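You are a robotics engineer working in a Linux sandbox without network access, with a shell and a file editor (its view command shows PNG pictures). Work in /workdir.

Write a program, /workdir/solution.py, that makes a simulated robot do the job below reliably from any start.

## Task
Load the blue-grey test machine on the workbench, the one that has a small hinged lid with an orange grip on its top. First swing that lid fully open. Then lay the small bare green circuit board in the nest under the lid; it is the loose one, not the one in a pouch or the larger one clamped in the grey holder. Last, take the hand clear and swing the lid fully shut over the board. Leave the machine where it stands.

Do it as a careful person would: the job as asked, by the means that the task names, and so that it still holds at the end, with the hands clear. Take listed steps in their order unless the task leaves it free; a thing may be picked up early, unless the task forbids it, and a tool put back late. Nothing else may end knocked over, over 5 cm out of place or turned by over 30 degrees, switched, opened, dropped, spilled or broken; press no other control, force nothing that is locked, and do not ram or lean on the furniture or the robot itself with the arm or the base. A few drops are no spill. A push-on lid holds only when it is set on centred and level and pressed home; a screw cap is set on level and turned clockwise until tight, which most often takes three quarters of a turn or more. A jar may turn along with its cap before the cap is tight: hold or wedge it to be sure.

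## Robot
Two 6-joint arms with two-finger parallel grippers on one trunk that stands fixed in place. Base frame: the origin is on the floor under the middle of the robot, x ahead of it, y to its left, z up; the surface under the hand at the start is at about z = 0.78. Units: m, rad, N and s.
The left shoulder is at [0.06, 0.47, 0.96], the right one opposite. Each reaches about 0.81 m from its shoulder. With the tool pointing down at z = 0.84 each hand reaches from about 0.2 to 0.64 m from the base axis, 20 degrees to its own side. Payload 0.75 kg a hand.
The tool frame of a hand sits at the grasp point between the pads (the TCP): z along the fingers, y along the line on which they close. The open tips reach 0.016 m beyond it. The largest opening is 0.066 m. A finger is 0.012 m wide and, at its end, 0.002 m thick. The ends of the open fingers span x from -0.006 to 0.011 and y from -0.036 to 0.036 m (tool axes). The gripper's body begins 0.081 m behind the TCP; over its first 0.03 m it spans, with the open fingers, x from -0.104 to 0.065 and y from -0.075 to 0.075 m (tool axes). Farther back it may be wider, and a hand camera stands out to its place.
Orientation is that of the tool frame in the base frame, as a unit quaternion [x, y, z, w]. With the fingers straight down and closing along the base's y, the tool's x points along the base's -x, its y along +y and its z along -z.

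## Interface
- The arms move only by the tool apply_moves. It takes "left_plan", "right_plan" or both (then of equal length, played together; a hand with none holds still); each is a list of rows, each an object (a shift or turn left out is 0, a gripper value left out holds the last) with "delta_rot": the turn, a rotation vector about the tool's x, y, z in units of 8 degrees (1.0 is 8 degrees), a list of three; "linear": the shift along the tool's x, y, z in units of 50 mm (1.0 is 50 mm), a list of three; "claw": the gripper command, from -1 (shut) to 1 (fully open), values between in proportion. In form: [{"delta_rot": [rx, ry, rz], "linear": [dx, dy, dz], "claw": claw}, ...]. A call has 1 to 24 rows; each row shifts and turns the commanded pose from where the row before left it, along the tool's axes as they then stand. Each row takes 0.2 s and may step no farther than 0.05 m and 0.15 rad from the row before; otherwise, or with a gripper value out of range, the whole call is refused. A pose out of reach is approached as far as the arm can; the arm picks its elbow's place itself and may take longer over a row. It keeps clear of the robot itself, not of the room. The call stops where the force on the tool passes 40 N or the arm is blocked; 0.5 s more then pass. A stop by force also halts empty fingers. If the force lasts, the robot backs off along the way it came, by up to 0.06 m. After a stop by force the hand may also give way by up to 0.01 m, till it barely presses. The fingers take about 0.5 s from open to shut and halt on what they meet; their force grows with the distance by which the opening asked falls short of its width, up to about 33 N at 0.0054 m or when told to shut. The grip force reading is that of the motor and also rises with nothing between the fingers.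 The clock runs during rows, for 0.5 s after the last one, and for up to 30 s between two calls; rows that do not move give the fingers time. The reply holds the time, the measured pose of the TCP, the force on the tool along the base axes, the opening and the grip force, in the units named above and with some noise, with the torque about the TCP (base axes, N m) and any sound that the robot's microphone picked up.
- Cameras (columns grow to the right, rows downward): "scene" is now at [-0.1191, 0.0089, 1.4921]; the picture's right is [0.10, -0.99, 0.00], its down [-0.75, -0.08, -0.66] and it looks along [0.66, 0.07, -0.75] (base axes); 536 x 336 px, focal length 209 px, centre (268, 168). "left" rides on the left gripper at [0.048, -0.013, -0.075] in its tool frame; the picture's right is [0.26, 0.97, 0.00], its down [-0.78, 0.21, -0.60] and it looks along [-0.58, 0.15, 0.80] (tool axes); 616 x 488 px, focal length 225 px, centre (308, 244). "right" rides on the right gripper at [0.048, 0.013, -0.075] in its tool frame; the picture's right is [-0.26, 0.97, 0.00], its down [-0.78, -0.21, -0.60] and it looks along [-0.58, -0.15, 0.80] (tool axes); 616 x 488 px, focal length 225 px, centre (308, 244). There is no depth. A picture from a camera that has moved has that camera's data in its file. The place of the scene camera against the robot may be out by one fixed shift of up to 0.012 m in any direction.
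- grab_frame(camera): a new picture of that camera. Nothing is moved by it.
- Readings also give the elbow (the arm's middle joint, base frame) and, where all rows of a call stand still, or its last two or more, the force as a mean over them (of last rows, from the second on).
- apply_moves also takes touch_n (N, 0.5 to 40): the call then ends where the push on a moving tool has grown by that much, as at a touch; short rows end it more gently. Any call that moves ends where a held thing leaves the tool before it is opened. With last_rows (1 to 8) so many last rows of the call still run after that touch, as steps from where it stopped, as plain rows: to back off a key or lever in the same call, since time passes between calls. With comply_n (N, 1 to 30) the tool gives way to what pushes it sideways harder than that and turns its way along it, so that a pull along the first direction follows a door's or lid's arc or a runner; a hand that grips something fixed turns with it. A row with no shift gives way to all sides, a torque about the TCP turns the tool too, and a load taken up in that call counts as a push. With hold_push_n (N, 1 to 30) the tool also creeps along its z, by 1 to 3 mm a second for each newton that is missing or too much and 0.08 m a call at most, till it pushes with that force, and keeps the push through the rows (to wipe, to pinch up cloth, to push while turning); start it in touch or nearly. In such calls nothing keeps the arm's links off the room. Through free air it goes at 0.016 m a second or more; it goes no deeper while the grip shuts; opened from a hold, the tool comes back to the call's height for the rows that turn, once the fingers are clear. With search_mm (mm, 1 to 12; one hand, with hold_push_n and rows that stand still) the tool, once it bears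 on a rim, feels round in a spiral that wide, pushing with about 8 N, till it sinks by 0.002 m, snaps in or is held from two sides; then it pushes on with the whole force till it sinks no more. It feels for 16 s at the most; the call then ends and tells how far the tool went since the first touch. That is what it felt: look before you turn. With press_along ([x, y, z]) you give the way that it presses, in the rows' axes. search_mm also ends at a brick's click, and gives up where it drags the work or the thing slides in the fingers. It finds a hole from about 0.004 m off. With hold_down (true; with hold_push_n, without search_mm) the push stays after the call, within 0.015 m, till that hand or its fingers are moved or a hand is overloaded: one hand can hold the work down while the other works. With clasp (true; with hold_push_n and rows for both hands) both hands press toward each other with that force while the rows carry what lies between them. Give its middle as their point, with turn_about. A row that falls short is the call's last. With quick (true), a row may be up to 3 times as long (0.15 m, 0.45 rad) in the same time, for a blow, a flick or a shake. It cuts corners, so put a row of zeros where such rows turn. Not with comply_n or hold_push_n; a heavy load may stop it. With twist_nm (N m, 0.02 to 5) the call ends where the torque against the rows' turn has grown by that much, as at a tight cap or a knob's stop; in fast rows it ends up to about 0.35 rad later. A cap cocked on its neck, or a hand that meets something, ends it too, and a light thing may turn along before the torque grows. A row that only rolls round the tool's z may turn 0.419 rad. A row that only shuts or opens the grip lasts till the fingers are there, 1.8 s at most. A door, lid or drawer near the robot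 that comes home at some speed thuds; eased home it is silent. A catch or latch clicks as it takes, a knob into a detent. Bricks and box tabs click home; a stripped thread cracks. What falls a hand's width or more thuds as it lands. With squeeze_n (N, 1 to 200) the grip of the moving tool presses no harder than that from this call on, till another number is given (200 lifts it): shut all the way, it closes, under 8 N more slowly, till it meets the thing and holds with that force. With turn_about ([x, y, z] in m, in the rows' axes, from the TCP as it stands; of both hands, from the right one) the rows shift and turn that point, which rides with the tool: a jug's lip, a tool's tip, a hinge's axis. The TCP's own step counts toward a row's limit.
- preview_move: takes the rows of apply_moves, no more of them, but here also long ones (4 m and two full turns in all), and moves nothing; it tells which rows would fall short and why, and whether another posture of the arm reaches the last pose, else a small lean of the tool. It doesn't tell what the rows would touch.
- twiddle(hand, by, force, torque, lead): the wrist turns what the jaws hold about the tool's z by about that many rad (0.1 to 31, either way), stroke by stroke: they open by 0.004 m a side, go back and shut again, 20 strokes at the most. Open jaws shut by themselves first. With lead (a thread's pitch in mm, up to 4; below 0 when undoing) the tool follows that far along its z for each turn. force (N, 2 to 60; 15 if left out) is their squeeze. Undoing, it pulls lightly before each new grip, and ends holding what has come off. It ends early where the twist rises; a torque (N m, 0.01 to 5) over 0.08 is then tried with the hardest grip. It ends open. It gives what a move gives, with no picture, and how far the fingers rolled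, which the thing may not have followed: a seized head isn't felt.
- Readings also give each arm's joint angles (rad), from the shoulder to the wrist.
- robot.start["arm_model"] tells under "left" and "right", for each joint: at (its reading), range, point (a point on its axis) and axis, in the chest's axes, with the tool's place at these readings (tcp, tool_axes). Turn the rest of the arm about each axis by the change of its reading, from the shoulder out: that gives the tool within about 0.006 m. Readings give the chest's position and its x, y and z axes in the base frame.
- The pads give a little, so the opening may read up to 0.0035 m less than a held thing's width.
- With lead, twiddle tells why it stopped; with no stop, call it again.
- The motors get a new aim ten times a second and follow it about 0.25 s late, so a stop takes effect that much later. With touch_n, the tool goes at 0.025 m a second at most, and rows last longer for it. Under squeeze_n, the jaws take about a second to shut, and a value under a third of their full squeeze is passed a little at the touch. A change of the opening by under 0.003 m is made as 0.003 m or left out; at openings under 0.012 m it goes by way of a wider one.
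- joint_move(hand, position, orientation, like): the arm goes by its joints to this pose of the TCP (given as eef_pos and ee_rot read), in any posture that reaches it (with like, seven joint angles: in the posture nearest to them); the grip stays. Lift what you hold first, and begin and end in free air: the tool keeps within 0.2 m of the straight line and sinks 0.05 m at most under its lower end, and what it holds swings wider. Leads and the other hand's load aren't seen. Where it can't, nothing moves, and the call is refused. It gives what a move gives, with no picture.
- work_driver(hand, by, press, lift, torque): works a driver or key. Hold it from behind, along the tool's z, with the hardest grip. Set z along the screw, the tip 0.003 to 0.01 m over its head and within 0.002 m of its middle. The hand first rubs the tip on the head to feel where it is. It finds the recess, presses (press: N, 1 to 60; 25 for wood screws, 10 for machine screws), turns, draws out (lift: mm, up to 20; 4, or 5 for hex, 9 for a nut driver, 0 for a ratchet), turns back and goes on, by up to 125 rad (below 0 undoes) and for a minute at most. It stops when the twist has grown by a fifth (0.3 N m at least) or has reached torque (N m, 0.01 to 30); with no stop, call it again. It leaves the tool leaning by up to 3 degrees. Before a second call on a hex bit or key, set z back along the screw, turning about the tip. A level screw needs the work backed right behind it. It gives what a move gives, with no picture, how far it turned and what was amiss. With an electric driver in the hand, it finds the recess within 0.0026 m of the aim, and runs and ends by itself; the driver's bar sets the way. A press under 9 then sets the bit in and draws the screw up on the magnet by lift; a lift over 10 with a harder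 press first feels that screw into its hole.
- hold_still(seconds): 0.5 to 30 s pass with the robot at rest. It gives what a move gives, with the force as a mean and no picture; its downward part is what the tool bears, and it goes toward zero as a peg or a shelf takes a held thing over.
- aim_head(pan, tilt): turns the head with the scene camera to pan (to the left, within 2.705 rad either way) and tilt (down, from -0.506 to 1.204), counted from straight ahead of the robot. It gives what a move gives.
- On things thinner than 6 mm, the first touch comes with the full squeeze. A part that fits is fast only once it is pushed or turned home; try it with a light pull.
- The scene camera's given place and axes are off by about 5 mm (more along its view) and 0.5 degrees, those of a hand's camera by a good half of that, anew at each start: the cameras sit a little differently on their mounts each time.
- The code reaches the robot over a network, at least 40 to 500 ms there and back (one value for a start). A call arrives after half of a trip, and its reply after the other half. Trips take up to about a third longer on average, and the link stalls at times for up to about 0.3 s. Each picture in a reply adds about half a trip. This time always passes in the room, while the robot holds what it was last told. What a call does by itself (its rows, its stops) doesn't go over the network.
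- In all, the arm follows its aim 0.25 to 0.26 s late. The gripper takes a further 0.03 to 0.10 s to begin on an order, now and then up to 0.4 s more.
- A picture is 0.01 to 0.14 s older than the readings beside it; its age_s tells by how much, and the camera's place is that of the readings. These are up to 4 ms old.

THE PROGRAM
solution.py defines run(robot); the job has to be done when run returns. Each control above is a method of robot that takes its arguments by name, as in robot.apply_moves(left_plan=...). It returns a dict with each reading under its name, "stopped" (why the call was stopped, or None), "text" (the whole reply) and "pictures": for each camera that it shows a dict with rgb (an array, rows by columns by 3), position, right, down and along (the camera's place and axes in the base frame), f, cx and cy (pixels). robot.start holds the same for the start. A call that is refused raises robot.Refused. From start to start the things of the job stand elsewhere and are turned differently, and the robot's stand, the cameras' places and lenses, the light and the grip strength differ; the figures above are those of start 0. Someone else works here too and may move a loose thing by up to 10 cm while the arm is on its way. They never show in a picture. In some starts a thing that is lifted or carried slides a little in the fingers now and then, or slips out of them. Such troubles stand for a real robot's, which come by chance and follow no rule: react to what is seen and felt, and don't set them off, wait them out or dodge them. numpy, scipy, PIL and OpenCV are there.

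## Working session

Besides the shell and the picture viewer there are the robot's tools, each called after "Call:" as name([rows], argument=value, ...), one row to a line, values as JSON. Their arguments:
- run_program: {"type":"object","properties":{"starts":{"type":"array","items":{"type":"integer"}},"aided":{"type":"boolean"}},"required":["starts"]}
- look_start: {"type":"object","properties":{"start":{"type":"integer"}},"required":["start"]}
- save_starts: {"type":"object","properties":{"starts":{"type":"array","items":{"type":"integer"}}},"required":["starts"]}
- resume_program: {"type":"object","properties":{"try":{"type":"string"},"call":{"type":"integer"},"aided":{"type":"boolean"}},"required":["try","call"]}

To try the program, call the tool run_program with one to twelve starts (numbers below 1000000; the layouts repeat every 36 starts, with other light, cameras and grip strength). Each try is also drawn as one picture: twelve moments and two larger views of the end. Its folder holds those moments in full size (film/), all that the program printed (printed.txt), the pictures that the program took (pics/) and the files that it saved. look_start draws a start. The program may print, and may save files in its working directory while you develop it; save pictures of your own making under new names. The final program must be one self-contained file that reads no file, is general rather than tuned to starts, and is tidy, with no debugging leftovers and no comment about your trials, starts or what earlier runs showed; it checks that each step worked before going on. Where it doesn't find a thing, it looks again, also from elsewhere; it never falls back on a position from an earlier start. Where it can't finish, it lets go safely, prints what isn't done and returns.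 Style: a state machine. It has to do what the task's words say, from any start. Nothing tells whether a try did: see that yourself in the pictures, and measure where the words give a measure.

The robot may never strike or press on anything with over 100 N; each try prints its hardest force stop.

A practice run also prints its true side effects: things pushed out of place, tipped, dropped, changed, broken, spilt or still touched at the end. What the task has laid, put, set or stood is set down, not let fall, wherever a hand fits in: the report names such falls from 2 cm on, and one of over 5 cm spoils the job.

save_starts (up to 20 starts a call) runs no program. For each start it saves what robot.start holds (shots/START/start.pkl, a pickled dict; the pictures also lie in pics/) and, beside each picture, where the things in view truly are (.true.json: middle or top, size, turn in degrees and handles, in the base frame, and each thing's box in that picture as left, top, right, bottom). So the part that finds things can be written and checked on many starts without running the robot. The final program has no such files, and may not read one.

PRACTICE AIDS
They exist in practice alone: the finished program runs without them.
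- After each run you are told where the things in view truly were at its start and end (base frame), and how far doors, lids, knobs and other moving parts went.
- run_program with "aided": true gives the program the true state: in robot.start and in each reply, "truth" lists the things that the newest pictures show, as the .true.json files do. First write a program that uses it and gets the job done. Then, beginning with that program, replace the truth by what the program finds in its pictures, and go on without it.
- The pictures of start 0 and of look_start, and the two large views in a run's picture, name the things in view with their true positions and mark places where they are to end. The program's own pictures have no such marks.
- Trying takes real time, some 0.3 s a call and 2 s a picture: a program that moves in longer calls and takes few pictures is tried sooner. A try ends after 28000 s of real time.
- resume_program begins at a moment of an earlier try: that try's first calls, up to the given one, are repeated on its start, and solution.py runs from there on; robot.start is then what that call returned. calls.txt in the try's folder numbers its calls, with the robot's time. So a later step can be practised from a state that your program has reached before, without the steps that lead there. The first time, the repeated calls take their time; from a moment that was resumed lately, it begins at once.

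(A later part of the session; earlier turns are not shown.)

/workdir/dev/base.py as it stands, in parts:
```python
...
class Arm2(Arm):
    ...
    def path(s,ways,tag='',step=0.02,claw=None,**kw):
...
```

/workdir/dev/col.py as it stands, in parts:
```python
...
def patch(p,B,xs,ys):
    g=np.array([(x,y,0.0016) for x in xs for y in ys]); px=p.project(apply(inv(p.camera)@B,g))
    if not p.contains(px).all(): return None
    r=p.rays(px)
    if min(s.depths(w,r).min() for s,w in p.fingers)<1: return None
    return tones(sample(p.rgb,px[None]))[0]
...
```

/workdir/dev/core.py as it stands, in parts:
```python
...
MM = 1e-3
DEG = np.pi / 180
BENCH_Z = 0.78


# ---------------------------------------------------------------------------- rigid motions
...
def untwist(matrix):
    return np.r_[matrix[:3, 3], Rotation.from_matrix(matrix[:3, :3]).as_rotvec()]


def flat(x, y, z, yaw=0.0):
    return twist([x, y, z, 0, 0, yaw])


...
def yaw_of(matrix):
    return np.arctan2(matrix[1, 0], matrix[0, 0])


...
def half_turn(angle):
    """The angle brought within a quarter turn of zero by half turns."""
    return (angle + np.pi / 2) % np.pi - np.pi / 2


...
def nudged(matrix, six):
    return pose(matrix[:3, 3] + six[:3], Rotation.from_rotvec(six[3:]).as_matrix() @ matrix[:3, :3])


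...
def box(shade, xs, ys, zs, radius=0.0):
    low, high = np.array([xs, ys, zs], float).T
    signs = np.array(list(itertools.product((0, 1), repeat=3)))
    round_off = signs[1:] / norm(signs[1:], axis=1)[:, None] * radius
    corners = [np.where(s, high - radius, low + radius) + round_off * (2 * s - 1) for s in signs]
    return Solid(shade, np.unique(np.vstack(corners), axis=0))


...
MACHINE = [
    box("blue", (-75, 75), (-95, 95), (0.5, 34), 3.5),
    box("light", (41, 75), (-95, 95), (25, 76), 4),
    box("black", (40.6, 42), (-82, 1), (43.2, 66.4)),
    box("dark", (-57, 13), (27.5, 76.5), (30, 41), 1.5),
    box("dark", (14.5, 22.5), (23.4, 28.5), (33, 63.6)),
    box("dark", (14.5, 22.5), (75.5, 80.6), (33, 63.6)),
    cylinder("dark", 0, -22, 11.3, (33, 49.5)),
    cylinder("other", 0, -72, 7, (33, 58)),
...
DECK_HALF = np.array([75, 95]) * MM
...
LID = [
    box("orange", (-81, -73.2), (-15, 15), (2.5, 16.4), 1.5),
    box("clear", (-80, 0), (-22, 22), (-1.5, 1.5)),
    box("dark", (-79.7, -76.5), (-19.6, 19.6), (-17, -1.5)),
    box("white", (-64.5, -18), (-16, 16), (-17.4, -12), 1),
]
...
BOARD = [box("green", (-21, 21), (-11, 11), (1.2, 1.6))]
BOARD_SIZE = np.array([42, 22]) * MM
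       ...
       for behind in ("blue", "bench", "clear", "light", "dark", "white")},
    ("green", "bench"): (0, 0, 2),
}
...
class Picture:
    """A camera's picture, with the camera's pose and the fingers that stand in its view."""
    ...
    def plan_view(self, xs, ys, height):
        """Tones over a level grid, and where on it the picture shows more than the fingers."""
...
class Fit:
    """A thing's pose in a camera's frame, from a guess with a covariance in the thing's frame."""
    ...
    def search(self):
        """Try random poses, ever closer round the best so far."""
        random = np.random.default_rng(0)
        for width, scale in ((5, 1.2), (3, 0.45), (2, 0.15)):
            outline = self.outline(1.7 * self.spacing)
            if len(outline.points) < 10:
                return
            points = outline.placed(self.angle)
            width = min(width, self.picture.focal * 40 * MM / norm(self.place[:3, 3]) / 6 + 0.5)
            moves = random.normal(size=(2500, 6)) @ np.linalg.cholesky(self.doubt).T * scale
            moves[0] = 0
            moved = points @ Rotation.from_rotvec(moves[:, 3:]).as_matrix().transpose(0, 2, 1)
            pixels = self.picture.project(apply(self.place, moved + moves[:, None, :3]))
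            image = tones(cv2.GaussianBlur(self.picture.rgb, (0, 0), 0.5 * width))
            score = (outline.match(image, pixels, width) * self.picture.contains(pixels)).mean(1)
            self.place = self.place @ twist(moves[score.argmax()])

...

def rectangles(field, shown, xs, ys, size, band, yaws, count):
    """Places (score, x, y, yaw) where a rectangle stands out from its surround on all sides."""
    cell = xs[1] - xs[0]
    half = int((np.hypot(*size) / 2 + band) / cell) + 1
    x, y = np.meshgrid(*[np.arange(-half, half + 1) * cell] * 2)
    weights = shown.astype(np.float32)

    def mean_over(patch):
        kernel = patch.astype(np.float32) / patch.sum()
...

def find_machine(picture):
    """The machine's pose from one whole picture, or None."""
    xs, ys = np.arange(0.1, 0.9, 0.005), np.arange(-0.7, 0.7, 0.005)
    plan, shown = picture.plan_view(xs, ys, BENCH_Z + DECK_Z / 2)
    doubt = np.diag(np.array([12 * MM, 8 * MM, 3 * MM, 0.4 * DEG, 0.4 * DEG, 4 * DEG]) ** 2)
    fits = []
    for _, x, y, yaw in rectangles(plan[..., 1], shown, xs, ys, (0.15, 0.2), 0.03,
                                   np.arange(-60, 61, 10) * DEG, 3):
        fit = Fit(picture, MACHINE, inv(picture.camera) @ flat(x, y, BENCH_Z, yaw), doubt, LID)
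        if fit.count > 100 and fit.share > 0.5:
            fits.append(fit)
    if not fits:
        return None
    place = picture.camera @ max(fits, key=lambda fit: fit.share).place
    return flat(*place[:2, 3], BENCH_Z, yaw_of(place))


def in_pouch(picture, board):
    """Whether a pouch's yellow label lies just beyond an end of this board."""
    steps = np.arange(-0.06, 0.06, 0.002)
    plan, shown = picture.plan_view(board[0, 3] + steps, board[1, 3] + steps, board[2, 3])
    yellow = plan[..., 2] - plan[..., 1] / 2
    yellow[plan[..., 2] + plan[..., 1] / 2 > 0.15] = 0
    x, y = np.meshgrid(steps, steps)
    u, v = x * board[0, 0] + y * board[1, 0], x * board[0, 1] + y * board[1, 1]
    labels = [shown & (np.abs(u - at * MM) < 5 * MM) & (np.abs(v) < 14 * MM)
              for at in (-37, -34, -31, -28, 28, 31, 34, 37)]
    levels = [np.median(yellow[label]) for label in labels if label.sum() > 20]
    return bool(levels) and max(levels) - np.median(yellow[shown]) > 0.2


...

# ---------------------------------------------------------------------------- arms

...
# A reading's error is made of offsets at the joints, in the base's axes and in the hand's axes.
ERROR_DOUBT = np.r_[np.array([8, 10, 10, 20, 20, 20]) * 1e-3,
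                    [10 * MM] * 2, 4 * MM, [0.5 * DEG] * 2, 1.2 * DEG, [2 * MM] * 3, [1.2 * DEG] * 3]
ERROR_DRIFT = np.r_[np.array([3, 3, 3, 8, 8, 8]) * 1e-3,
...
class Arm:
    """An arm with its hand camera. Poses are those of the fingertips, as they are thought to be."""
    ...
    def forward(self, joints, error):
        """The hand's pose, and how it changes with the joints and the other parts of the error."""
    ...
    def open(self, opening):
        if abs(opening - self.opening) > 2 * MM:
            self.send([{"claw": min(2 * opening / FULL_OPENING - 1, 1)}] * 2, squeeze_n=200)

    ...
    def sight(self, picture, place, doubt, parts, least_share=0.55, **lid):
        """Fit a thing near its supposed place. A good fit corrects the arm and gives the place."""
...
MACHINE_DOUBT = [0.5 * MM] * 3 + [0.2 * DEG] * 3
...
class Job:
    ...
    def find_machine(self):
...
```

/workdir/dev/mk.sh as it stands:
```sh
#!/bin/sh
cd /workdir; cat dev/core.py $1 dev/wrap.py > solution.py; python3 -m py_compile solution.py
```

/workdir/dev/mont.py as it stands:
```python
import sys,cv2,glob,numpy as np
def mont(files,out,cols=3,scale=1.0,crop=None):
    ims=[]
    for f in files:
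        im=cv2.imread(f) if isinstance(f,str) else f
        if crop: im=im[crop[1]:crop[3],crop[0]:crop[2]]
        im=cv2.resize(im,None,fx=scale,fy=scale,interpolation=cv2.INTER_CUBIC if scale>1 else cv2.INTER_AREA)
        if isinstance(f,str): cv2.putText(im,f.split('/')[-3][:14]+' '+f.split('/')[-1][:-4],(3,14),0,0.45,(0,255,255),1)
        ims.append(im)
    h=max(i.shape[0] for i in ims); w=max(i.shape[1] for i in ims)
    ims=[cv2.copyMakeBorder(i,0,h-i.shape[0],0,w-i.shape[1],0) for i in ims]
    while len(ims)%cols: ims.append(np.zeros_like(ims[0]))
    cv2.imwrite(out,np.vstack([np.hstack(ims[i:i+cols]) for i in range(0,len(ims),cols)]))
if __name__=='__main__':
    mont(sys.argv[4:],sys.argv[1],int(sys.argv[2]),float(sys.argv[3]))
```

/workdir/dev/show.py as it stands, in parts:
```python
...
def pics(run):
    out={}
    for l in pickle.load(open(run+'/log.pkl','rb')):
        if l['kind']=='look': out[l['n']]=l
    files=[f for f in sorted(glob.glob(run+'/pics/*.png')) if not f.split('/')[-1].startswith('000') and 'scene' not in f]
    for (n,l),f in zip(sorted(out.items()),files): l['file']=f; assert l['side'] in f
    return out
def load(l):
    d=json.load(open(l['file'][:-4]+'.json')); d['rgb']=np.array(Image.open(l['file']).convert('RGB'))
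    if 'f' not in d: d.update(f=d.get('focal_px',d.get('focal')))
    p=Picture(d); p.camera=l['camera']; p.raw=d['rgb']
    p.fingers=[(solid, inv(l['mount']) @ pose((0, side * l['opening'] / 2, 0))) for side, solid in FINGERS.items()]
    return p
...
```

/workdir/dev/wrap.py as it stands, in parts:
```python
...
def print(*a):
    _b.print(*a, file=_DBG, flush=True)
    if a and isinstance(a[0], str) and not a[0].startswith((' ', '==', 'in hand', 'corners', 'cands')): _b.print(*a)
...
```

```bash
cd /workdir; cp dev/core.py dev/core_v2.py; python3 - <<'E'
import re
p='dev/core.py'; s=open(p).read()
def rep(a,b):
    global s
    assert s.count(a)==1,(s.count(a),a); s=s.replace(a,b)
rep('''    box("black", (40.6, 42), (-82, 1), (43.2, 66.4)),
    box("dark", (-57, 13), (27.5, 76.5), (30, 41), 1.5),
    box("dark", (14.5, 22.5), (23.4, 28.5), (33, 63.6)),
    box("dark", (14.5, 22.5), (75.5, 80.6), (33, 63.6)),
''','''    box("black", (40.8, 42), (-81.7, 1.7), (43, 67.5)),
    box("dark", (-58, 11.4), (28.5, 75.8), (30, 40.8), 2),
    *[box("dark", (15, 23), ys, (33, 63.8)) for ys in ((23.5, 28.7), (76.5, 81.3))],
''')
rep('''    box("orange", (-81, -73.2), (-15, 15), (2.5, 16.4), 1.5),''','''    box("orange", (-81.2, -73.2), (-14.8, 14.8), (2.9, 16.2), 1.5),''')
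rep('''    box("dark", (-79.7, -76.5), (-19.6, 19.6), (-17, -1.5)),''','''    box("dark", (-79.7, -76.4), (-19.8, 19.8), (-16.7, -1.9)),''')
rep('''("green", "bench"): (0, 0, 2),''','''("green", "bench"): (0, 0.3, 1.7),''')
rep('''BENCH_Z = 0.78
''','''BENCH_Z = 0.78
RANDOM = np.random.default_rng(0)
''')
rep('''        random = np.random.default_rng(0)
''','')
rep('random.normal(size','RANDOM.normal(size')
rep('''ERROR_DOUBT = np.r_[np.array([8, 10, 10, 20, 20, 20]) * 1e-3,
                    [10 * MM] * 2, 4 * MM, [0.5 * DEG] * 2, 1.2 * DEG, [2 * MM] * 3, [1.2 * DEG] * 3]''',
'''ERROR_DOUBT = np.r_[np.array([15, 15, 20, 45, 45, 60]) * 1e-3,
                    [10 * MM] * 2, 4 * MM, [0.6 * DEG] * 2, 1.2 * DEG, [1.5 * MM] * 3, [0.5 * DEG] * 3]''')
open(p,'w').write(s)
E
cat dev/cal.py | head -60; grep -h "sight .* machine" runs/01[012]*/debug.txt | awk '{print}' | sort -t'[' -k2,2n | grep -E "^\s+\[(5|2[0-9]|3[0-9])\]" | cut -c1-170 | head -30
```

```text
import sys,pickle; sys.path.insert(0,'dev')
from core import *
from scipy.optimize import least_squares
np.set_printoptions(precision=1,suppress=True,linewidth=200)
class R: pass
def mm(v): return np.r_[v[...,:3]*1000,v[...,3:]/DEG]
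for run,st,M in (('012_start5',5,flat(.43,.05,.78)),('012_start0',0,flat(.43,-.05,.78))):
    r=R(); r.start=pickle.load(open(f'shots/{st}/start.pkl','rb')); log=pickle.load(open(f'runs/{run}/log.pkl','rb'))
    looks={l['n']:l for l in log if l['kind']=='look'}
    for side in ('left','right'):
        arm=Arm(r,side); D=[]; seen=set()
        mount=[l for l in looks.values() if l['side']==side][-1]['mount']
        for f in log:
            if f['kind']=='fit' and f['side']==side and f['share']>0.6 and f['count']>150 and f['n'] not in seen:
                seen.add(f['n']); l=looks[f['n']]; true=M@inv(f['place'])@inv(mount); D.append((l['joints'],l['read'],true))
        print(run,side,len(D))
        if run=='012_start5' and side=='left':
            for q,rd,t in D: print('  q',q/DEG,'base',mm(gap(t,rd)),'tool',mm(untwist(inv(rd)@t)))
        W=np.r_[[1/MM]*3,[1/(0.3*DEG)]*3]
        for name,idx in (('joints',range(6)),('tool',range(12,18)),('j+base',range(12)),('j+tool',[*range(6),*range(12,18)]),('base+tool',range(6,18)),('all',range(18))):
            idx=list(idx)
            def res(x):
                e=np.zeros(18); e[idx]=x
                return np.concatenate([gap(t,twist(e[6:12]*0)@nudged(arm.forward(q+e[:6],np.zeros(18))[0]@twist(e[12:]),e[6:12]))*W for q,rd,t in D]+[x*10])
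            s=least_squares(res,np.zeros(len(idx))); e=np.zeros(18); e[idx]=s.x
            print(f'   {name:10s} rms',mm(np.sqrt((s.fun[:6*len(D)].reshape(-1,6)**2).mean(0))/W).round(2),'j',e[:6]/DEG,'b',mm(e[6:12]),'t',mm(e[12:]))
   [5] sight left machine share 0.71 n 371 lid 0.1 innov [ 0.3 -6.5 -2.6 -2.6  1.8  4.8] dhand [-0.3  4.8  3.2  2.5 -1.8 -4.8] err [-0.3  4.8  3.2  2.5 -1.8 -4.8] at [426
   [5] sight left machine share 0.76 n 338 lid 0.4 innov [ -3.4 -10.5   0.1   0.6  -3.7  -5.6] dhand [ 7.5  7.1  2.6 -0.6  3.6  5.6] err [ 7.5  7.1  2.6 -0.6  3.6  5.6] a
   [5] sight left machine share 0.79 n 338 lid 0.0 innov [ -3.5 -10.2   0.2   0.8  -3.4  -5.6] dhand [ 7.   7.3  2.1 -0.8  3.3  5.5] err [ 7.   7.3  2.1 -0.8  3.3  5.5] a
   [5] sight left machine share 0.83 n 375 lid 0.4 innov [ 6.3 14.8 -4.3  5.6 -2.  -7.4] dhand [-7.6 -7.4  1.3 -5.6  2.   7.3] err [-7.6 -7.4  1.3 -5.6  2.   7.3] at [429
   [5] sight left machine share 0.84 n 372 lid 0.2 innov [ 5.7 14.6 -4.3  5.7 -1.9 -7.5] dhand [-7.6 -7.5  1.1 -5.6  1.9  7.4] err [-7.6 -7.5  1.1 -5.6  1.9  7.4] at [429
   [5] sight left machine share 0.90 n 332 lid 0.3 innov [-6.3  3.7 -2.7 -0.2 -0.1  0.8] dhand [ 7.3 -3.3  3.   0.2  0.  -0.8] err [ 7.3 -3.3  3.   0.2  0.  -0.8] at [488
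   [5] sight left machine share 0.91 n 390 lid 0.1 innov [ 9.7 -2.   3.1 -2.9 -1.7  4.2] dhand [-1.9 -1.1  1.   2.8  1.6 -4.2] err [-1.9 -1.1  1.   2.8  1.6 -4.2] at [475
   [5] sight left machine share 0.94 n 383 lid 0.4 innov [11.2  1.6 -1.7  2.1 -2.3 -3.8] dhand [-9.   0.   1.9 -2.1  2.3  3.7] err [-9.   0.   1.9 -2.1  2.3  3.7] at [473
   [21] sight left machine share 0.88 n 293 lid -0.5 innov [ 2.7  0.4  2.   0.7 -0.6  0.3] dhand [-1.4  1.3 -1.4 -0.7  0.6 -0.3] err [-9.3 -3.6 -3.6 -7.4  2.9  6.2] at [4
   [21] sight left machine share 0.91 n 287 lid 0.0 innov [-0.2  1.7  2.9  1.2  0.1  1. ] dhand [-0.   1.7 -3.  -1.2 -0.1 -1. ] err [ 9.1 11.2 -3.3 -2.4  3.   5.3] at [43
   [22] sight left machine share 0.74 n 390 lid 95.6 innov [-1.  -0.1 -1.  -0.2  0.   0. ] dhand [ 0.9 -0.3  1.1  0.2 -0.  -0. ] err [-8.8 -0.6  2.  -2.1  2.2  3.6] at [4
   [23] sight left machine share 0.60 n 416 lid 95.0 innov [-2.1 -0.9 -0.2 -0.3  0.1 -0.5] dhand [ 1.3 -0.2  0.2  0.2 -0.2  0.5] err [-0.4  4.3  2.6  2.4 -2.2 -4.6] at [4
   [23] sight left machine share 0.69 n 406 lid 95.3 innov [-2.4  0.1 -1.  -0.2  0.2  0.2] dhand [ 2.  -0.4  0.9  0.2 -0.2 -0.2] err [-6.8 -7.7  0.7 -6.   1.5  7.2] at [4
   [23] sight left machine share 0.76 n 408 lid 96.0 innov [ 1.1 -0.6 -1.4 -0.3 -0.3  0. ] dhand [-0.5 -0.   1.8  0.3  0.2 -0. ] err [-1.6 -0.6  1.6  3.2  1.6 -4.3] at [4
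   [23] sight left machine share 0.90 n 321 lid -1.4 innov [ 0.2  0.7 -0.1 -0.2  0.8  0.2] dhand [-1.5 -0.6 -1.5  0.2 -0.7 -0.1] err [-11.5  -5.5  -3.9  -6.2   1.9   7. ]
   [23] sight left machine share 0.94 n 323 lid -0.2 innov [ 0.5  0.2 -0.2 -0.1  0.  -0.4] dhand [-0.5 -1.3  0.2  0.1 -0.   0.4] err [ 7.4  9.1 -1.4 -1.1  2.9  6.1] at [4
   [24] sight left machine share 0.69 n 401 lid 93.8 innov [ 1.2  1.8 -1.  -0.2 -0.1 -0.3] dhand [-1.1 -2.2  1.2  0.1  0.1  0.2] err [ 4.6  6.8  1.3 -0.9  3.5  6.2] at [4
   [24] sight left machine share 0.71 n 396 lid 95.6 innov [-0.1 -0.9 -0.3 -0.4  0.  -0.2] dhand [-0.2 -0.2  0.6  0.4 -0.   0.2] err [ 7.  -4.9  3.5  0.3  0.1 -0.8] at [4
   [25] sight left machine share 0.80 n 352 lid -0.4 innov [ 1.9 -0.3 -1.3  0.4  0.   0.3] dhand [-1.5  1.5  0.9 -0.4 -0.  -0.3] err [4.  9.1 3.1 0.1 2.9 6. ] at [434.  -
   [25] sight left machine share 0.85 n 334 lid -0.7 innov [-0.7  0.5 -2.2  0.5 -0.6 -0.3] dhand [ 1.1 -0.6  2.9 -0.5  0.5  0.3] err [-7.7 -8.8  1.5 -4.5  1.1  8.8] at [4
   [26] sight right machine share 0.84 n 381 lid 95.6 innov [  4.1 -15.8  -8.3  -2.1   2.3  -0.6] dhand [-9.2  9.9  4.3  2.1 -2.2  0.6] err [-9.2  9.9  4.3  2.1 -2.2  0.6
   [27] sight left machine share 0.79 n 410 lid -0.2 innov [-0.8  0.6  1.2  0.2  0.4  0.3] dhand [ 0.8 -0.  -2.  -0.2 -0.4 -0.2] err [ 4.3  9.3  0.9 -0.6  2.4  5.9] at [4
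   [27] sight left machine share 0.85 n 381 lid -0.1 innov [-0.8 -0.6 -0.1  0.3  0.1  0.2] dhand [ 1.2  1.2 -0.6 -0.2 -0.1 -0.2] err [-4.2 -7.5  0.6 -4.7  0.1  8.6] at [4
   [27] sight right machine share 0.79 n 353 lid 95.4 innov [-11.9  12.1  -0.    2.2   1.7   0.9] dhand [ 6.8 -5.7  0.4 -2.2 -1.7 -0.9] err [ 6.8 -5.7  0.4 -2.2 -1.7 -0.9
   [27] sight right machine share 0.80 n 373 lid 95.0 innov [ 0.2 -3.3 -2.3  0.7  0.6 -0.2] dhand [-1.5  4.7  2.3 -0.7 -0.6  0.2] err [-1.5  4.7  2.3 -0.7 -0.6  0.2] at [
   [27] sight right machine share 0.84 n 343 lid 96.0 innov [15.6 10.4  3.1 -0.7 -3.8 -0.4] dhand [ -5.8 -12.4  -0.1   0.7   3.8   0.3] err [ -5.8 -12.4  -0.1   0.7   3.8
   [28] sight right machine share 0.82 n 383 lid 95.6 innov [-3.6 -7.1 -4.9 -4.  -1.8  2.9] dhand [ 5.4  0.   3.   3.9  1.7 -2.9] err [ 5.4  0.   3.   3.9  1.7 -2.9] at [
   [28] sight right machine share 0.88 n 387 lid 93.7 innov [  8.4 -14.4  -5.3  -3.4  -1.5  -1.3] dhand [-3.5  4.8  3.6  3.4  1.5  1.3] err [-3.5  4.8  3.6  3.4  1.5  1.3
   [29] sight left machine share 0.65 n 395 lid 2.1 innov [ 0.  -0.4 -0.4 -0.1  0.6 -0.3] dhand [-1.7  0.2  0.8  0.2 -0.5  0.3] err [ 3.   9.   1.9 -0.7  1.8  6. ] at [43
   [29] sight left machine share 0.66 n 384 lid 1.5 innov [-0.  -0.9 -0.   0.   0.6 -0.4] dhand [-1.8  0.9 -0.1  0.  -0.5  0.4] err [-4.7 -6.2  0.7 -4.6 -0.8  8.8] at [43
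```

```bash
cd /workdir; nproc; cat > dev/t3.py <<'E'
"""convergence of the first machine fit from bad guesses"""
import sys,pickle,glob,time; sys.path.insert(0,'dev')
import core; from core import *
from show import pics,load
from multiprocessing import Pool
cv2.setNumThreads(1)
class R: pass
def job(a):
    run,side,mode,scale=a
    st=int(run.split('start')[1]); r=R(); r.start=pickle.load(open(f'shots/{st}/start.pkl','rb'))
    P=pics(run); log=pickle.load(open(run+'/log.pkl','rb'))
    fs=[f for f in log if f['kind']=='fit' and f['side']==side and f['machine'] and f['share']>0.6]
    if not fs: return []
    f=fs[0]; l=P[f['n']]; rng=np.random.default_rng(1); out=[]
    for k in range(12):
        arm=Arm(r,side); 
        if mode=='cond':
            D=np.diag(ERROR_DOUBT**2); H=arm.forward(arm.joints,np.zeros(18))[1][:3]*(np.arange(18)<6)
            arm.doubt=D-D@H.T@inv(H@D@H.T+(8*MM)**2*np.eye(3))@H@D
        arm.joints=l['joints']; arm.mount=l['mount']; p=load(l)
        hand=arm.hand; e=rng.normal(size=6)*np.r_[8*MM,8*MM,4*MM,3.3*DEG,2.5*DEG,4.5*DEG]*scale
        p.camera=hand@arm.mount
        place=nudged(hand,e)@arm.mount@f['place']
        t=time.time(); got,fit=arm.sight(p,place,MACHINE_DOUBT,MACHINE,hinged=LID,angle=f['angle'],angle_doubt=2*DEG)
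        d=untwist(inv(f['place'])@fit.place); good=norm(d[:3])<4*MM and norm(d[3:])<1.5*DEG
        out.append((good,got is not None,fit.share,time.time()-t))
    return out
if __name__=='__main__':
    runs=sorted(glob.glob('runs/01[01]_*'))
    with Pool() as pool:
        for mode in sys.argv[1:]:
            for scale in (1,1.6):
                o=np.array(sum(pool.map(job,[(r,s,mode,scale) for r in runs for s in ('left','right')]),[]),float)
                bad=o[o[:,0]==0]
                print(mode,scale,'n',len(o),'good',o[:,0].mean().round(3),'false accept',int(bad[:,1].sum()),'bad shares',np.sort(bad[:,2])[-5:].round(2),'min good',o[o[:,0]==1,2].min().round(2),'t',o[:,3].mean().round(2))
E
export OMP_NUM_THREADS=1 OPENBLAS_NUM_THREADS=1; time python3 dev/t3.py plain cond
```

```text
2
plain 1 n 168 good 0.994 false accept 0 bad shares [0.54] min good 0.7 t 0.5
plain 1.6 n 168 good 0.935 false accept 4 bad shares [0.54 0.58 0.61 0.72 0.73] min good 0.7 t 0.48
cond 1 n 168 good 0.994 false accept 0 bad shares [0.43] min good 0.7 t 0.44
cond 1.6 n 168 good 0.952 false accept 4 bad shares [0.47 0.56 0.58 0.62 0.73] min good 0.63 t 0.43
real	3m5.461s
user	4m59.118s
sys	0m12.729s
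```

```bash
cd /workdir; sed -i 's/for width, scale in ((5, 1.2), (3, 0.45), (2, 0.15)):/for width, scale in ((6, 1.2), (4, 0.6), (3, 0.3), (2, 0.12)):/' dev/core.py; sed -i 's/for scale in (1,1.6):/for scale in (1.6,):/' dev/t3.py; export OMP_NUM_THREADS=1 OPENBLAS_NUM_THREADS=1; time python3 dev/t3.py plain cond
```

```text
plain 1.6 n 168 good 0.976 false accept 1 bad shares [0.35 0.43 0.45 0.62] min good 0.62 t 0.55
cond 1.6 n 168 good 0.982 false accept 0 bad shares [0.45 0.46 0.52] min good 0.7 t 0.57
real	1m50.924s
user	3m2.437s
sys	0m7.341s
```

```bash
cd /workdir; python3 - <<'E'
p='dev/core.py'; s=open(p).read()
a=s.index('def rectangles('); b=s.index('def find_machine(')
s=s[:a]+'''def rectangles(fields, shown, xs, ys, size, band, yaws, count):
    """Places (score, x, y, yaw) where all fields are higher in a rectangle than on its four sides."""
    cell = xs[1] - xs[0]
    half = int((np.hypot(*size) / 2 + band) / cell) + 1
    x, y = np.meshgrid(*[np.arange(-half, half + 1) * cell] * 2)
    layers = (np.dstack([np.ones(shown.shape), *fields]) * shown[..., None]).astype(np.float32)

    def mean_over(patch):
        sums = cv2.filter2D(layers, -1, patch / patch.sum(), borderType=cv2.BORDER_CONSTANT)
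        return np.where(sums[..., :1] > 0.3, sums[..., 1:] / np.maximum(sums[..., :1], 0.3), np.nan)

    scores = []
    for yaw in yaws:
        u, v = x * np.cos(yaw) + y * np.sin(yaw), y * np.cos(yaw) - x * np.sin(yaw)
        inside = (np.abs(u) < size[0] / 2) & (np.abs(v) < size[1] / 2)
        sides = []
        for out, across, length, width in ((u, v, *size), (-u, v, *size),
                                           (v, u, *size[::-1]), (-v, u, *size[::-1])):
            beyond = out - length / 2
            outer = (beyond > 0) & (beyond < band) & (np.abs(across) < width / 2)
            sides.append(mean_over(inside & (beyond > -band)) - mean_over(outer))
        sides = np.nan_to_num(sides)
        scores.append((sides.min(0) + sides.mean(0)).min(-1) / 2)
    best, turn = np.max(scores, 0), np.argmax(scores, 0)
    found = []
    for _ in range(count):
        row, column = np.unravel_index(best.argmax(), best.shape)
        found.append((best[row, column], xs[column], ys[row], yaws[turn[row, column]]))
        best[np.hypot(xs - xs[column], (ys - ys[row])[:, None]) < 0.8 * max(size)] = -np.inf
    return found


'''+s[b:]
s=s.replace("rectangles(plan[..., 1], shown, xs, ys, (0.15, 0.2)","rectangles([plan[..., 1]], shown, xs, ys, (0.15, 0.2)")
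a=s.index('def in_pouch('); b=s.index('# ---------------------------------------------------------------------------- arms')
s=s[:a]+'''def label_level(picture, board):
    """How yellow the picture is just beyond an end of this board, where a pouch has its label."""
    steps = np.arange(-0.06, 0.06, 0.002)
    plan, shown = picture.plan_view(board[0, 3] + steps, board[1, 3] + steps, board[2, 3])
    plan -= np.median(plan[shown], 0)
    yellow = np.minimum(plan[..., 2], -plan[..., 1])
    x, y = np.meshgrid(steps, steps)
    u, v = x * board[0, 0] + y * board[1, 0], x * board[0, 1] + y * board[1, 1]
    labels = [shown & (np.abs(u - at * MM) < 5 * MM) & (np.abs(v) < 14 * MM)
              for at in (-37, -34, -31, -28, 28, 31, 34, 37)]
    return max([np.median(yellow[label]) for label in labels if label.sum() > 20], default=0.0)


def find_boards(picture, xs, ys, height):
    """Green patches of the board's size lying at this height: (score, pose), best first."""
    plan, shown = picture.plan_view(xs, ys, height)
    fields = [plan[..., 2], plan[..., 2] + 0.7 * plan[..., 1]]
    found = rectangles(fields, shown, xs, ys, BOARD_SIZE, 0.007, np.arange(-90, 90, 12) * DEG, 6)
    return [(score, flat(x, y, height, yaw)) for score, x, y, yaw in found if score > 0.025]


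'''+s[b:]
open(p,'w').write(s)
E
cat > dev/t2.py <<'E'
import sys,time,pickle,json; sys.path.insert(0,'dev')
import core; from core import *
np.set_printoptions(precision=3,suppress=True,linewidth=150)
cam=sys.argv[1]
for s in range(36):
    d=pickle.load(open(f'shots/{s}/start.pkl','rb')); th={}
    for c in ('scene','right'): th.update({t['name']:t for t in json.load(open(f'shots/{s}/pics/000_{c}.true.json'))['things']})
    pic=Picture(d['pictures'][cam]); out=f"{s} "
    m=np.array(th['module tester']['centre'][:2])
    b=np.array(th['radio module']['centre'][:2]); t=time.time()
    for sc,B in find_boards(pic,np.arange(0.15,0.62,0.002),np.arange(-0.55,0.45,0.002),0.78)[:4]:
        e=norm(B[:2,3]-b); out+=f" | {sc:.3f} L{label_level(pic,B):.2f}"+(f" *e{e*1000:.0f} y{half_turn(yaw_of(B)-(th['radio module']['yaw']+90)*DEG)/DEG:.0f}" if e<0.03 else f" @{B[0,3]-m[0]:.2f},{B[1,3]-m[1]:.2f}")
    print(out)
E
python3 dev/t2.py scene;
```

```text
0  | 0.080 L0.02 *e2 y10 | 0.058 L-0.06 @0.18,-0.50 | 0.045 L-0.02 @0.12,-0.18 | 0.033 L-0.01 @0.13,0.14
1  | 0.064 L-0.00 *e12 y-7 | 0.035 L-0.02 @0.11,-0.06 | 0.034 L-0.01 @0.12,-0.18 | 0.027 L0.03 @0.14,0.13
2  | 0.096 L-0.00 *e4 y10 | 0.092 L0.01 @0.18,-0.51 | 0.035 L-0.00 @0.09,-0.06 | 0.033 L-0.00 @0.11,-0.17
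3  | 0.083 L0.00 *e10 y4 | 0.066 L0.01 @0.18,-0.52 | 0.033 L0.00 @0.16,-0.28 | 0.029 L0.02 @0.12,0.13
4  | 0.081 L0.00 *e11 y5 | 0.039 L-0.05 @0.19,-0.49 | 0.037 L-0.01 @0.12,-0.17 | 0.028 L0.01 @0.13,0.14
5  | 0.095 L0.02 @0.18,-0.51 | 0.091 L0.00 *e4 y-7 | 0.039 L-0.01 @0.11,-0.18 | 0.031 L-0.01 @0.09,-0.03
6  | 0.067 L0.00 *e6 y7 | 0.041 L-0.09 @0.13,0.14 | 0.036 L-0.01 @0.12,-0.18
7  | 0.086 L0.00 @0.17,-0.51 | 0.053 L0.01 *e16 y23 | 0.038 L0.01 @0.11,0.14 | 0.032 L-0.00 @0.10,-0.18
8  | 0.088 L0.02 @0.17,-0.52 | 0.074 L0.01 *e8 y-7 | 0.028 L0.00 @0.11,-0.18 | 0.026 L-0.03 @-0.04,0.26
9  | 0.050 L0.00 *e17 y4 | 0.036 L0.03 @0.19,-0.51 | 0.028 L0.00 @0.13,0.14 | 0.025 L-0.01 @0.17,-0.28
10  | 0.075 L0.02 @0.17,-0.53 | 0.067 L0.01 *e9 y10 | 0.067 L0.00 @0.17,-0.50 | 0.032 L-0.01 @0.09,-0.03
11  | 0.089 L0.00 *e14 y-2 | 0.056 L0.06 @0.18,-0.51 | 0.047 L-0.03 @0.12,-0.18 | 0.031 L-0.00 @0.13,0.13
12  | 0.085 L0.01 @0.17,-0.51 | 0.081 L0.01 *e12 y-5 | 0.065 L-0.01 @0.16,-0.48 | 0.033 L0.01 @0.11,0.14
13  | 0.071 L0.01 *e8 y5 | 0.036 L0.02 @-0.16,0.45 | 0.036 L-0.02 @-0.20,0.32 | 0.035 L-0.05 @0.18,-0.50
14  | 0.055 L-0.01 *e15 y9 | 0.035 L-0.04 @-0.11,0.31 | 0.032 L-0.03 @-0.10,0.37 | 0.031 L-0.01 @-0.13,0.41
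15  | 0.059 L0.01 *e14 y-1 | 0.029 L-0.01 @0.13,0.18 | 0.027 L-0.03 @0.12,0.13
16  | 0.092 L0.01 *e2 y1 | 0.070 L0.03 @0.18,-0.51 | 0.039 L-0.02 @0.12,-0.18 | 0.028 L0.01 @0.13,0.14
17  | 0.089 L0.01 *e10 y2 | 0.043 L-0.01 @0.08,-0.05 | 0.037 L-0.02 @0.10,-0.18
18  | 0.052 L0.01 *e12 y14 | 0.035 L0.03 @0.11,-0.02 | 0.033 L-0.00 @0.12,-0.18 | 0.029 L-0.04 @0.12,0.09
19  | 0.083 L-0.00 *e6 y5 | 0.029 L0.07 @0.11,-0.17
20  | 0.053 L0.01 *e9 y-5 | 0.028 L0.00 @0.11,-0.07 | 0.027 L-0.02 @-0.11,0.48 | 0.026 L-0.03 @0.18,-0.50
21  | 0.065 L0.01 *e9 y8 | 0.058 L0.04 @0.18,-0.52 | 0.032 L-0.01 @0.09,-0.03 | 0.028 L-0.02 @0.11,-0.19
22  | 0.085 L0.01 @0.17,-0.51 | 0.069 L-0.00 *e9 y1 | 0.036 L-0.11 @0.13,0.13 | 0.034 L-0.00 @-0.14,0.44
23  | 0.088 L0.00 *e9 y10 | 0.079 L0.01 @0.18,-0.52 | 0.027 L-0.01 @0.11,-0.19 | 0.026 L0.00 @0.16,0.13
24  | 0.073 L0.00 *e5 y3 | 0.065 L0.05 @0.18,-0.52 | 0.049 L-0.03 @0.18,-0.49 | 0.041 L0.02 @0.12,-0.18
25  | 0.110 L0.00 *e3 y3 | 0.095 L-0.00 @0.18,-0.51 | 0.042 L0.08 @0.11,-0.18 | 0.037 L-0.03 @0.13,0.13
26  | 0.085 L-0.03 @0.17,-0.52 | 0.072 L-0.01 *e10 y6 | 0.051 L-0.01 @0.17,-0.48 | 0.039 L-0.01 @0.11,-0.17
27  | 0.105 L0.01 *e10 y10 | 0.060 L-0.01 @0.17,-0.49 | 0.041 L-0.08 @0.12,0.14 | 0.035 L-0.02 @0.11,-0.17
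28  | 0.100 L0.01 @0.18,-0.51 | 0.069 L0.01 *e7 y13 | 0.038 L-0.02 @0.11,-0.17 | 0.032 L-0.03 @0.18,-0.48
29  | 0.069 L-0.00 *e13 y0 | 0.044 L-0.01 @0.12,0.12 | 0.033 L-0.03 @0.11,-0.19
30  | 0.073 L0.00 *e13 y1 | 0.061 L0.04 @0.18,-0.51 | 0.038 L-0.01 @0.13,-0.18 | 0.031 L0.00 @0.17,-0.54
31  | 0.082 L0.01 *e11 y5 | 0.049 L-0.02 @0.12,-0.19 | 0.030 L0.02 @0.12,0.13 | 0.029 L-0.02 @0.19,-0.50
32  | 0.087 L0.01 @0.15,-0.49 | 0.066 L0.00 *e21 y4 | 0.040 L-0.01 @0.07,-0.02 | 0.032 L-0.01 @0.09,-0.17
33  | 0.056 L0.01 *e13 y12 | 0.045 L0.04 @0.18,-0.52 | 0.032 L-0.01 @0.13,0.13 | 0.027 L0.06 @-0.15,0.29
34  | 0.086 L0.00 *e9 y9 | 0.061 L-0.07 @0.18,-0.49 | 0.037 L-0.01 @0.11,-0.17 | 0.032 L-0.01 @0.09,-0.02
35  | 0.105 L0.01 @0.16,-0.52 | 0.062 L0.01 *e20 y18 | 0.026 L-0.01 @0.09,-0.18
```

```bash
cd /workdir; cat > dev/t4.py <<'E'
import sys,pickle,glob,json; sys.path.insert(0,'dev')
from core import *
from show import pics,load
from mont import mont
ims=[]
for run,n in (('011_start5',29),('011_start5',31),('011_start5',33),('011_start0',35),('011_start15',None),('011_start12',None)):
    P=pics('runs/'+run)
    if n is None or n not in P: n=[k for k,l in P.items() if l['side']=='right'][1]
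    p=load(P[n]); ims.append(np.ascontiguousarray(p.raw[...,::-1]))
mont(ims,'v/a.png',3,1.0)
E
python3 dev/t4.py
```

```text
(no output)
```

View /workdir/v/a.png

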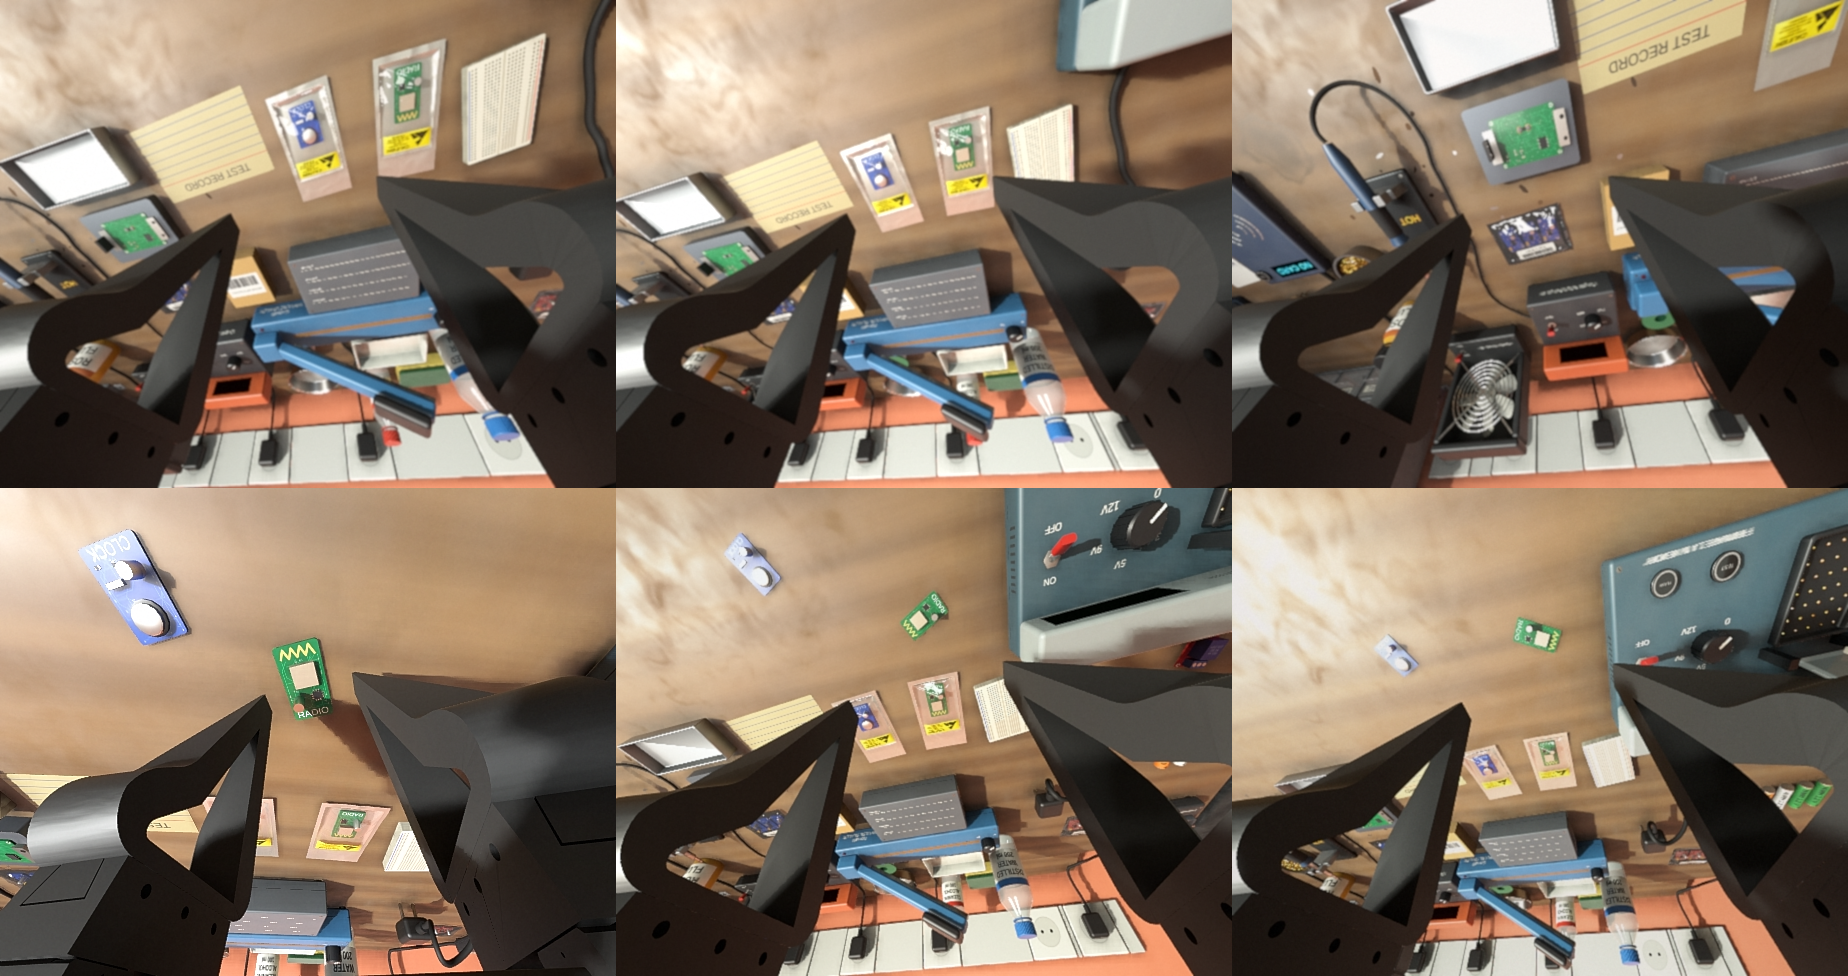

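```bash
cd /workdir; python3 - <<'E'
p='dev/core.py'; s=open(p).read()
a=s.index('def label_level('); b=s.index('def find_boards(')
s=s[:a]+'''def label_level(picture, board):
    """How yellow the yellowest patch close to this board is: a pouch has a yellow label."""
    steps = np.arange(-0.06, 0.061, 0.003)
    plan, shown = picture.plan_view(board[0, 3] + steps, board[1, 3] + steps, board[2, 3])
    plan -= np.median(plan[shown], 0)
    yellow = cv2.blur(np.minimum(plan[..., 2], -plan[..., 1]) * shown, (4, 4))
    return yellow[np.hypot(steps, steps[:, None]) < 0.045].max()


'''+s[b:]
open(p,'w').write(s)
E
cat > dev/t5.py <<'E'
import sys,pickle,glob,json; sys.path.insert(0,'dev')
from core import *
from show import pics,load
from multiprocessing import Pool
cv2.setNumThreads(1)
def job(run):
    out=[]
    for n,l in pics(run).items():
        if 'radio module' not in l['truth'] or n>90: continue
        p=load(l); b=np.array(l['truth']['radio module']['centre']); m=np.array(l['truth']['module tester']['centre'])
        c=(l['camera']@inv(l['mount']))[:3,3]; steps=np.arange(-0.19,0.19,0.0016)
        for sc,B in find_boards(p,c[0]+steps,c[1]+steps,BENCH_Z)[:5]:
            r=B[:2,3]-m[:2]
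            if (np.abs(r)<DECK_HALF).all(): continue
            kind='true' if norm(B[:2,3]-b[:2])<0.025 else 'twin' if norm(r-(0.12,-0.18))<0.03 else 'holder' if norm(r-(0.17,-0.51))<0.06 else 'other'
            f=Fit(p,BOARD,inv(p.camera)@B,np.diag(np.square([5*MM,5*MM,3*MM,DEG,DEG,8*DEG])))
            out.append((kind,run[5:],n,round(c[2]-.78,2),round(sc,3),round(float(label_level(p,B)),2),round(f.share,2),f.count,r.round(2)))
    return out
if __name__=='__main__':
    with Pool() as pool: o=sum(pool.map(job,sorted(sum((glob.glob(g) for g in sys.argv[1:]),[]))),[])
    for k in ('true','twin','holder','other'):
        L=[x for x in o if x[0]==k]; print(k,len(L))
        if not L: continue
        a=np.array([x[4:7] for x in L]); print(np.percentile(a,[0,10,50,90,100],axis=0).T.round(2))
        for x in sorted(L,key=lambda x:x[6] if k=='true' else -x[6])[:8]: print('   ',x[1:])
E
export OMP_NUM_THREADS=1 OPENBLAS_NUM_THREADS=1; time python3 dev/t5.py 'runs/01[01]*'; python3 dev/t2.py scene | grep -o "L[-0-9.]* @0.1[0-3],-0.1[789]\|L[-0-9.]* \*" | sort | tr '\n' ' '
```

```text
true 73
[[0.03 0.04 0.16 0.22 0.28]
 [0.   0.01 0.01 0.03 0.04]
 [0.37 0.46 0.95 1.   1.  ]]
    ('011_start0', 76, np.float64(0.07), np.float32(0.045), 0.01, np.float64(0.37), 110, array([-0.11, -0.14]))
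    ('011_start18', 55, np.float64(0.02), np.float32(0.029), 0.01, np.float64(0.4), 110, array([-0.14,  0.05]))
    ('011_start18', 30, np.float64(0.15), np.float32(0.028), 0.01, np.float64(0.44), 110, array([-0.16, -0.19]))
    ('011_start5', 45, np.float64(0.07), np.float32(0.031), 0.01, np.float64(0.44), 110, array([-0.14, -0.22]))
    ('011_start5', 80, np.float64(0.07), np.float32(0.039), 0.01, np.float64(0.44), 110, array([-0.14, -0.22]))
    ('011_start5', 52, np.float64(0.07), np.float32(0.038), 0.01, np.float64(0.45), 110, array([-0.14, -0.22]))
    ('011_start5', 87, np.float64(0.07), np.float32(0.029), 0.01, np.float64(0.45), 110, array([-0.14, -0.22]))
    ('011_start5', 38, np.float64(0.07), np.float32(0.036), 0.01, np.float64(0.46), 110, array([-0.14, -0.22]))
twin 17
[[0.03 0.03 0.11 0.17 0.17]
 [0.   0.12 0.39 0.62 0.71]
 [0.31 0.47 0.91 0.96 0.97]]
    ('011_start12', 29, np.float64(0.14), np.float32(0.111), 0.38, np.float64(0.97), 110, array([ 0.11, -0.17]))
    ('010_start7', 31, np.float64(0.08), np.float32(0.125), 0.36, np.float64(0.96), 72, array([ 0.11, -0.18]))
    ('011_start0', 30, np.float64(0.15), np.float32(0.156), 0.52, np.float64(0.96), 108, array([ 0.11, -0.18]))
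    ('011_start0', 32, np.float64(0.08), np.float32(0.137), 0.5, np.float64(0.94), 110, array([ 0.11, -0.18]))
    ('011_start15', 31, np.float64(0.08), np.float32(0.174), 0.62, np.float64(0.94), 110, array([ 0.11, -0.19]))
    ('011_start5', 29, np.float64(0.15), np.float32(0.111), 0.71, np.float64(0.93), 109, array([ 0.12, -0.18]))
    ('010_start7', 29, np.float64(0.15), np.float32(0.171), 0.59, np.float64(0.92), 110, array([ 0.11, -0.18]))
    ('011_start0', 35, np.float64(0.02), np.float32(0.102), 0.38, np.float64(0.92), 110, array([ 0.11, -0.18]))
holder 4
[[ 0.03  0.03  0.06  0.13  0.15]
 [-0.01 -0.    0.02  0.02  0.02]
 [ 0.45  0.46  0.48  0.53  0.55]]
    ('011_start5', 33, np.float64(0.15), np.float32(0.081), 0.02, np.float64(0.55), 110, array([ 0.19, -0.52]))
    ('011_start5', 33, np.float64(0.15), np.float32(0.039), 0.02, np.float64(0.49), 110, array([ 0.21, -0.48]))
    ('011_start5', 33, np.float64(0.15), np.float32(0.151), -0.01, np.float64(0.48), 110, array([ 0.18, -0.49]))
    ('011_start5', 33, np.float64(0.15), np.float32(0.027), 0.02, np.float64(0.45), 110, array([ 0.16, -0.52]))
other 172
[[ 0.03  0.03  0.05  0.06  0.08]
 [-0.01  0.01  0.02  0.1   0.56]
 [ 0.    0.18  0.38  0.64  1.  ]]
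    ('011_start17', 28, np.float64(0.14), np.float32(0.03), 0.01, np.float64(1.0), 110, array([-0.15, -0.14]))
    ('011_start5', 70, np.float64(0.15), np.float32(0.027), 0.01, np.float64(1.0), 110, array([-0.11, -0.21]))
    ('010_start7', 31, np.float64(0.08), np.float32(0.035), 0.01, np.float64(0.99), 110, array([ 0.04, -0.27]))
    ('011_start0', 30, np.float64(0.15), np.float32(0.027), 0.02, np.float64(0.99), 110, array([-0.05, -0.23]))
    ('011_start12', 32, np.float64(0.07), np.float32(0.034), 0.01, np.float64(0.99), 110, array([-0.05, -0.18]))
    ('011_start0', 32, np.float64(0.08), np.float32(0.042), 0.02, np.float64(0.97), 110, array([-0.05, -0.24]))
    ('011_start0', 35, np.float64(0.02), np.float32(0.049), 0.02, np.float64(0.96), 110, array([-0.05, -0.24]))
    ('010_start7', 50, np.float64(0.08), np.float32(0.039), 0.01, np.float64(0.95), 110, array([-0.16,  0.03]))
L0.01 * L0.01 * L0.01 * L0.01 * L0.01 * L0.01 * L0.01 * L0.01 * L0.01 * L0.01 * L0.01 * L0.01 * L0.01 * L0.01 * L0.01 * L0.01 * L0.01 * L0.01 * L0.01 * L0.01 * L0.01 * L0.01 * L0.01 * L0.01 * L0.01 * L0.01 * L0.01 * L0.01 @0.11,-0.19 L0.02 * L0.02 * L0.02 * L0.02 * L0.02 * L0.02 * L0.02 * L0.02 * L0.03 * L0.03 @0.12,-0.18 L0.06 @0.10,-0.18 L0.07 @0.11,-0.18 L0.07 @0.11,-0.19 L0.09 @0.12,-0.18 L0.11 @0.12,-0.18 L0.14 @0.11,-0.19 L0.15 @0.12,-0.18 L0.17 @0.11,-0.17 L0.18 @0.11,-0.17 L0.19 @0.10,-0.18 L0.20 @0.11,-0.17 L0.21 @0.11,-0.17 L0.22 @0.11,-0.17 L0.22 @0.12,-0.18 L0.22 @0.12,-0.18 L0.22 @0.13,-0.18 L0.24 @0.11,-0.17 L0.24 @0.12,-0.17 L0.25 @0.11,-0.18 L0.25 @0.12,-0.19 L0.28 @0.12,-0.18 L0.29 @0.11,-0.18 
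real	2m26.025s
user	4m12.914s
sys	0m3.085s
```

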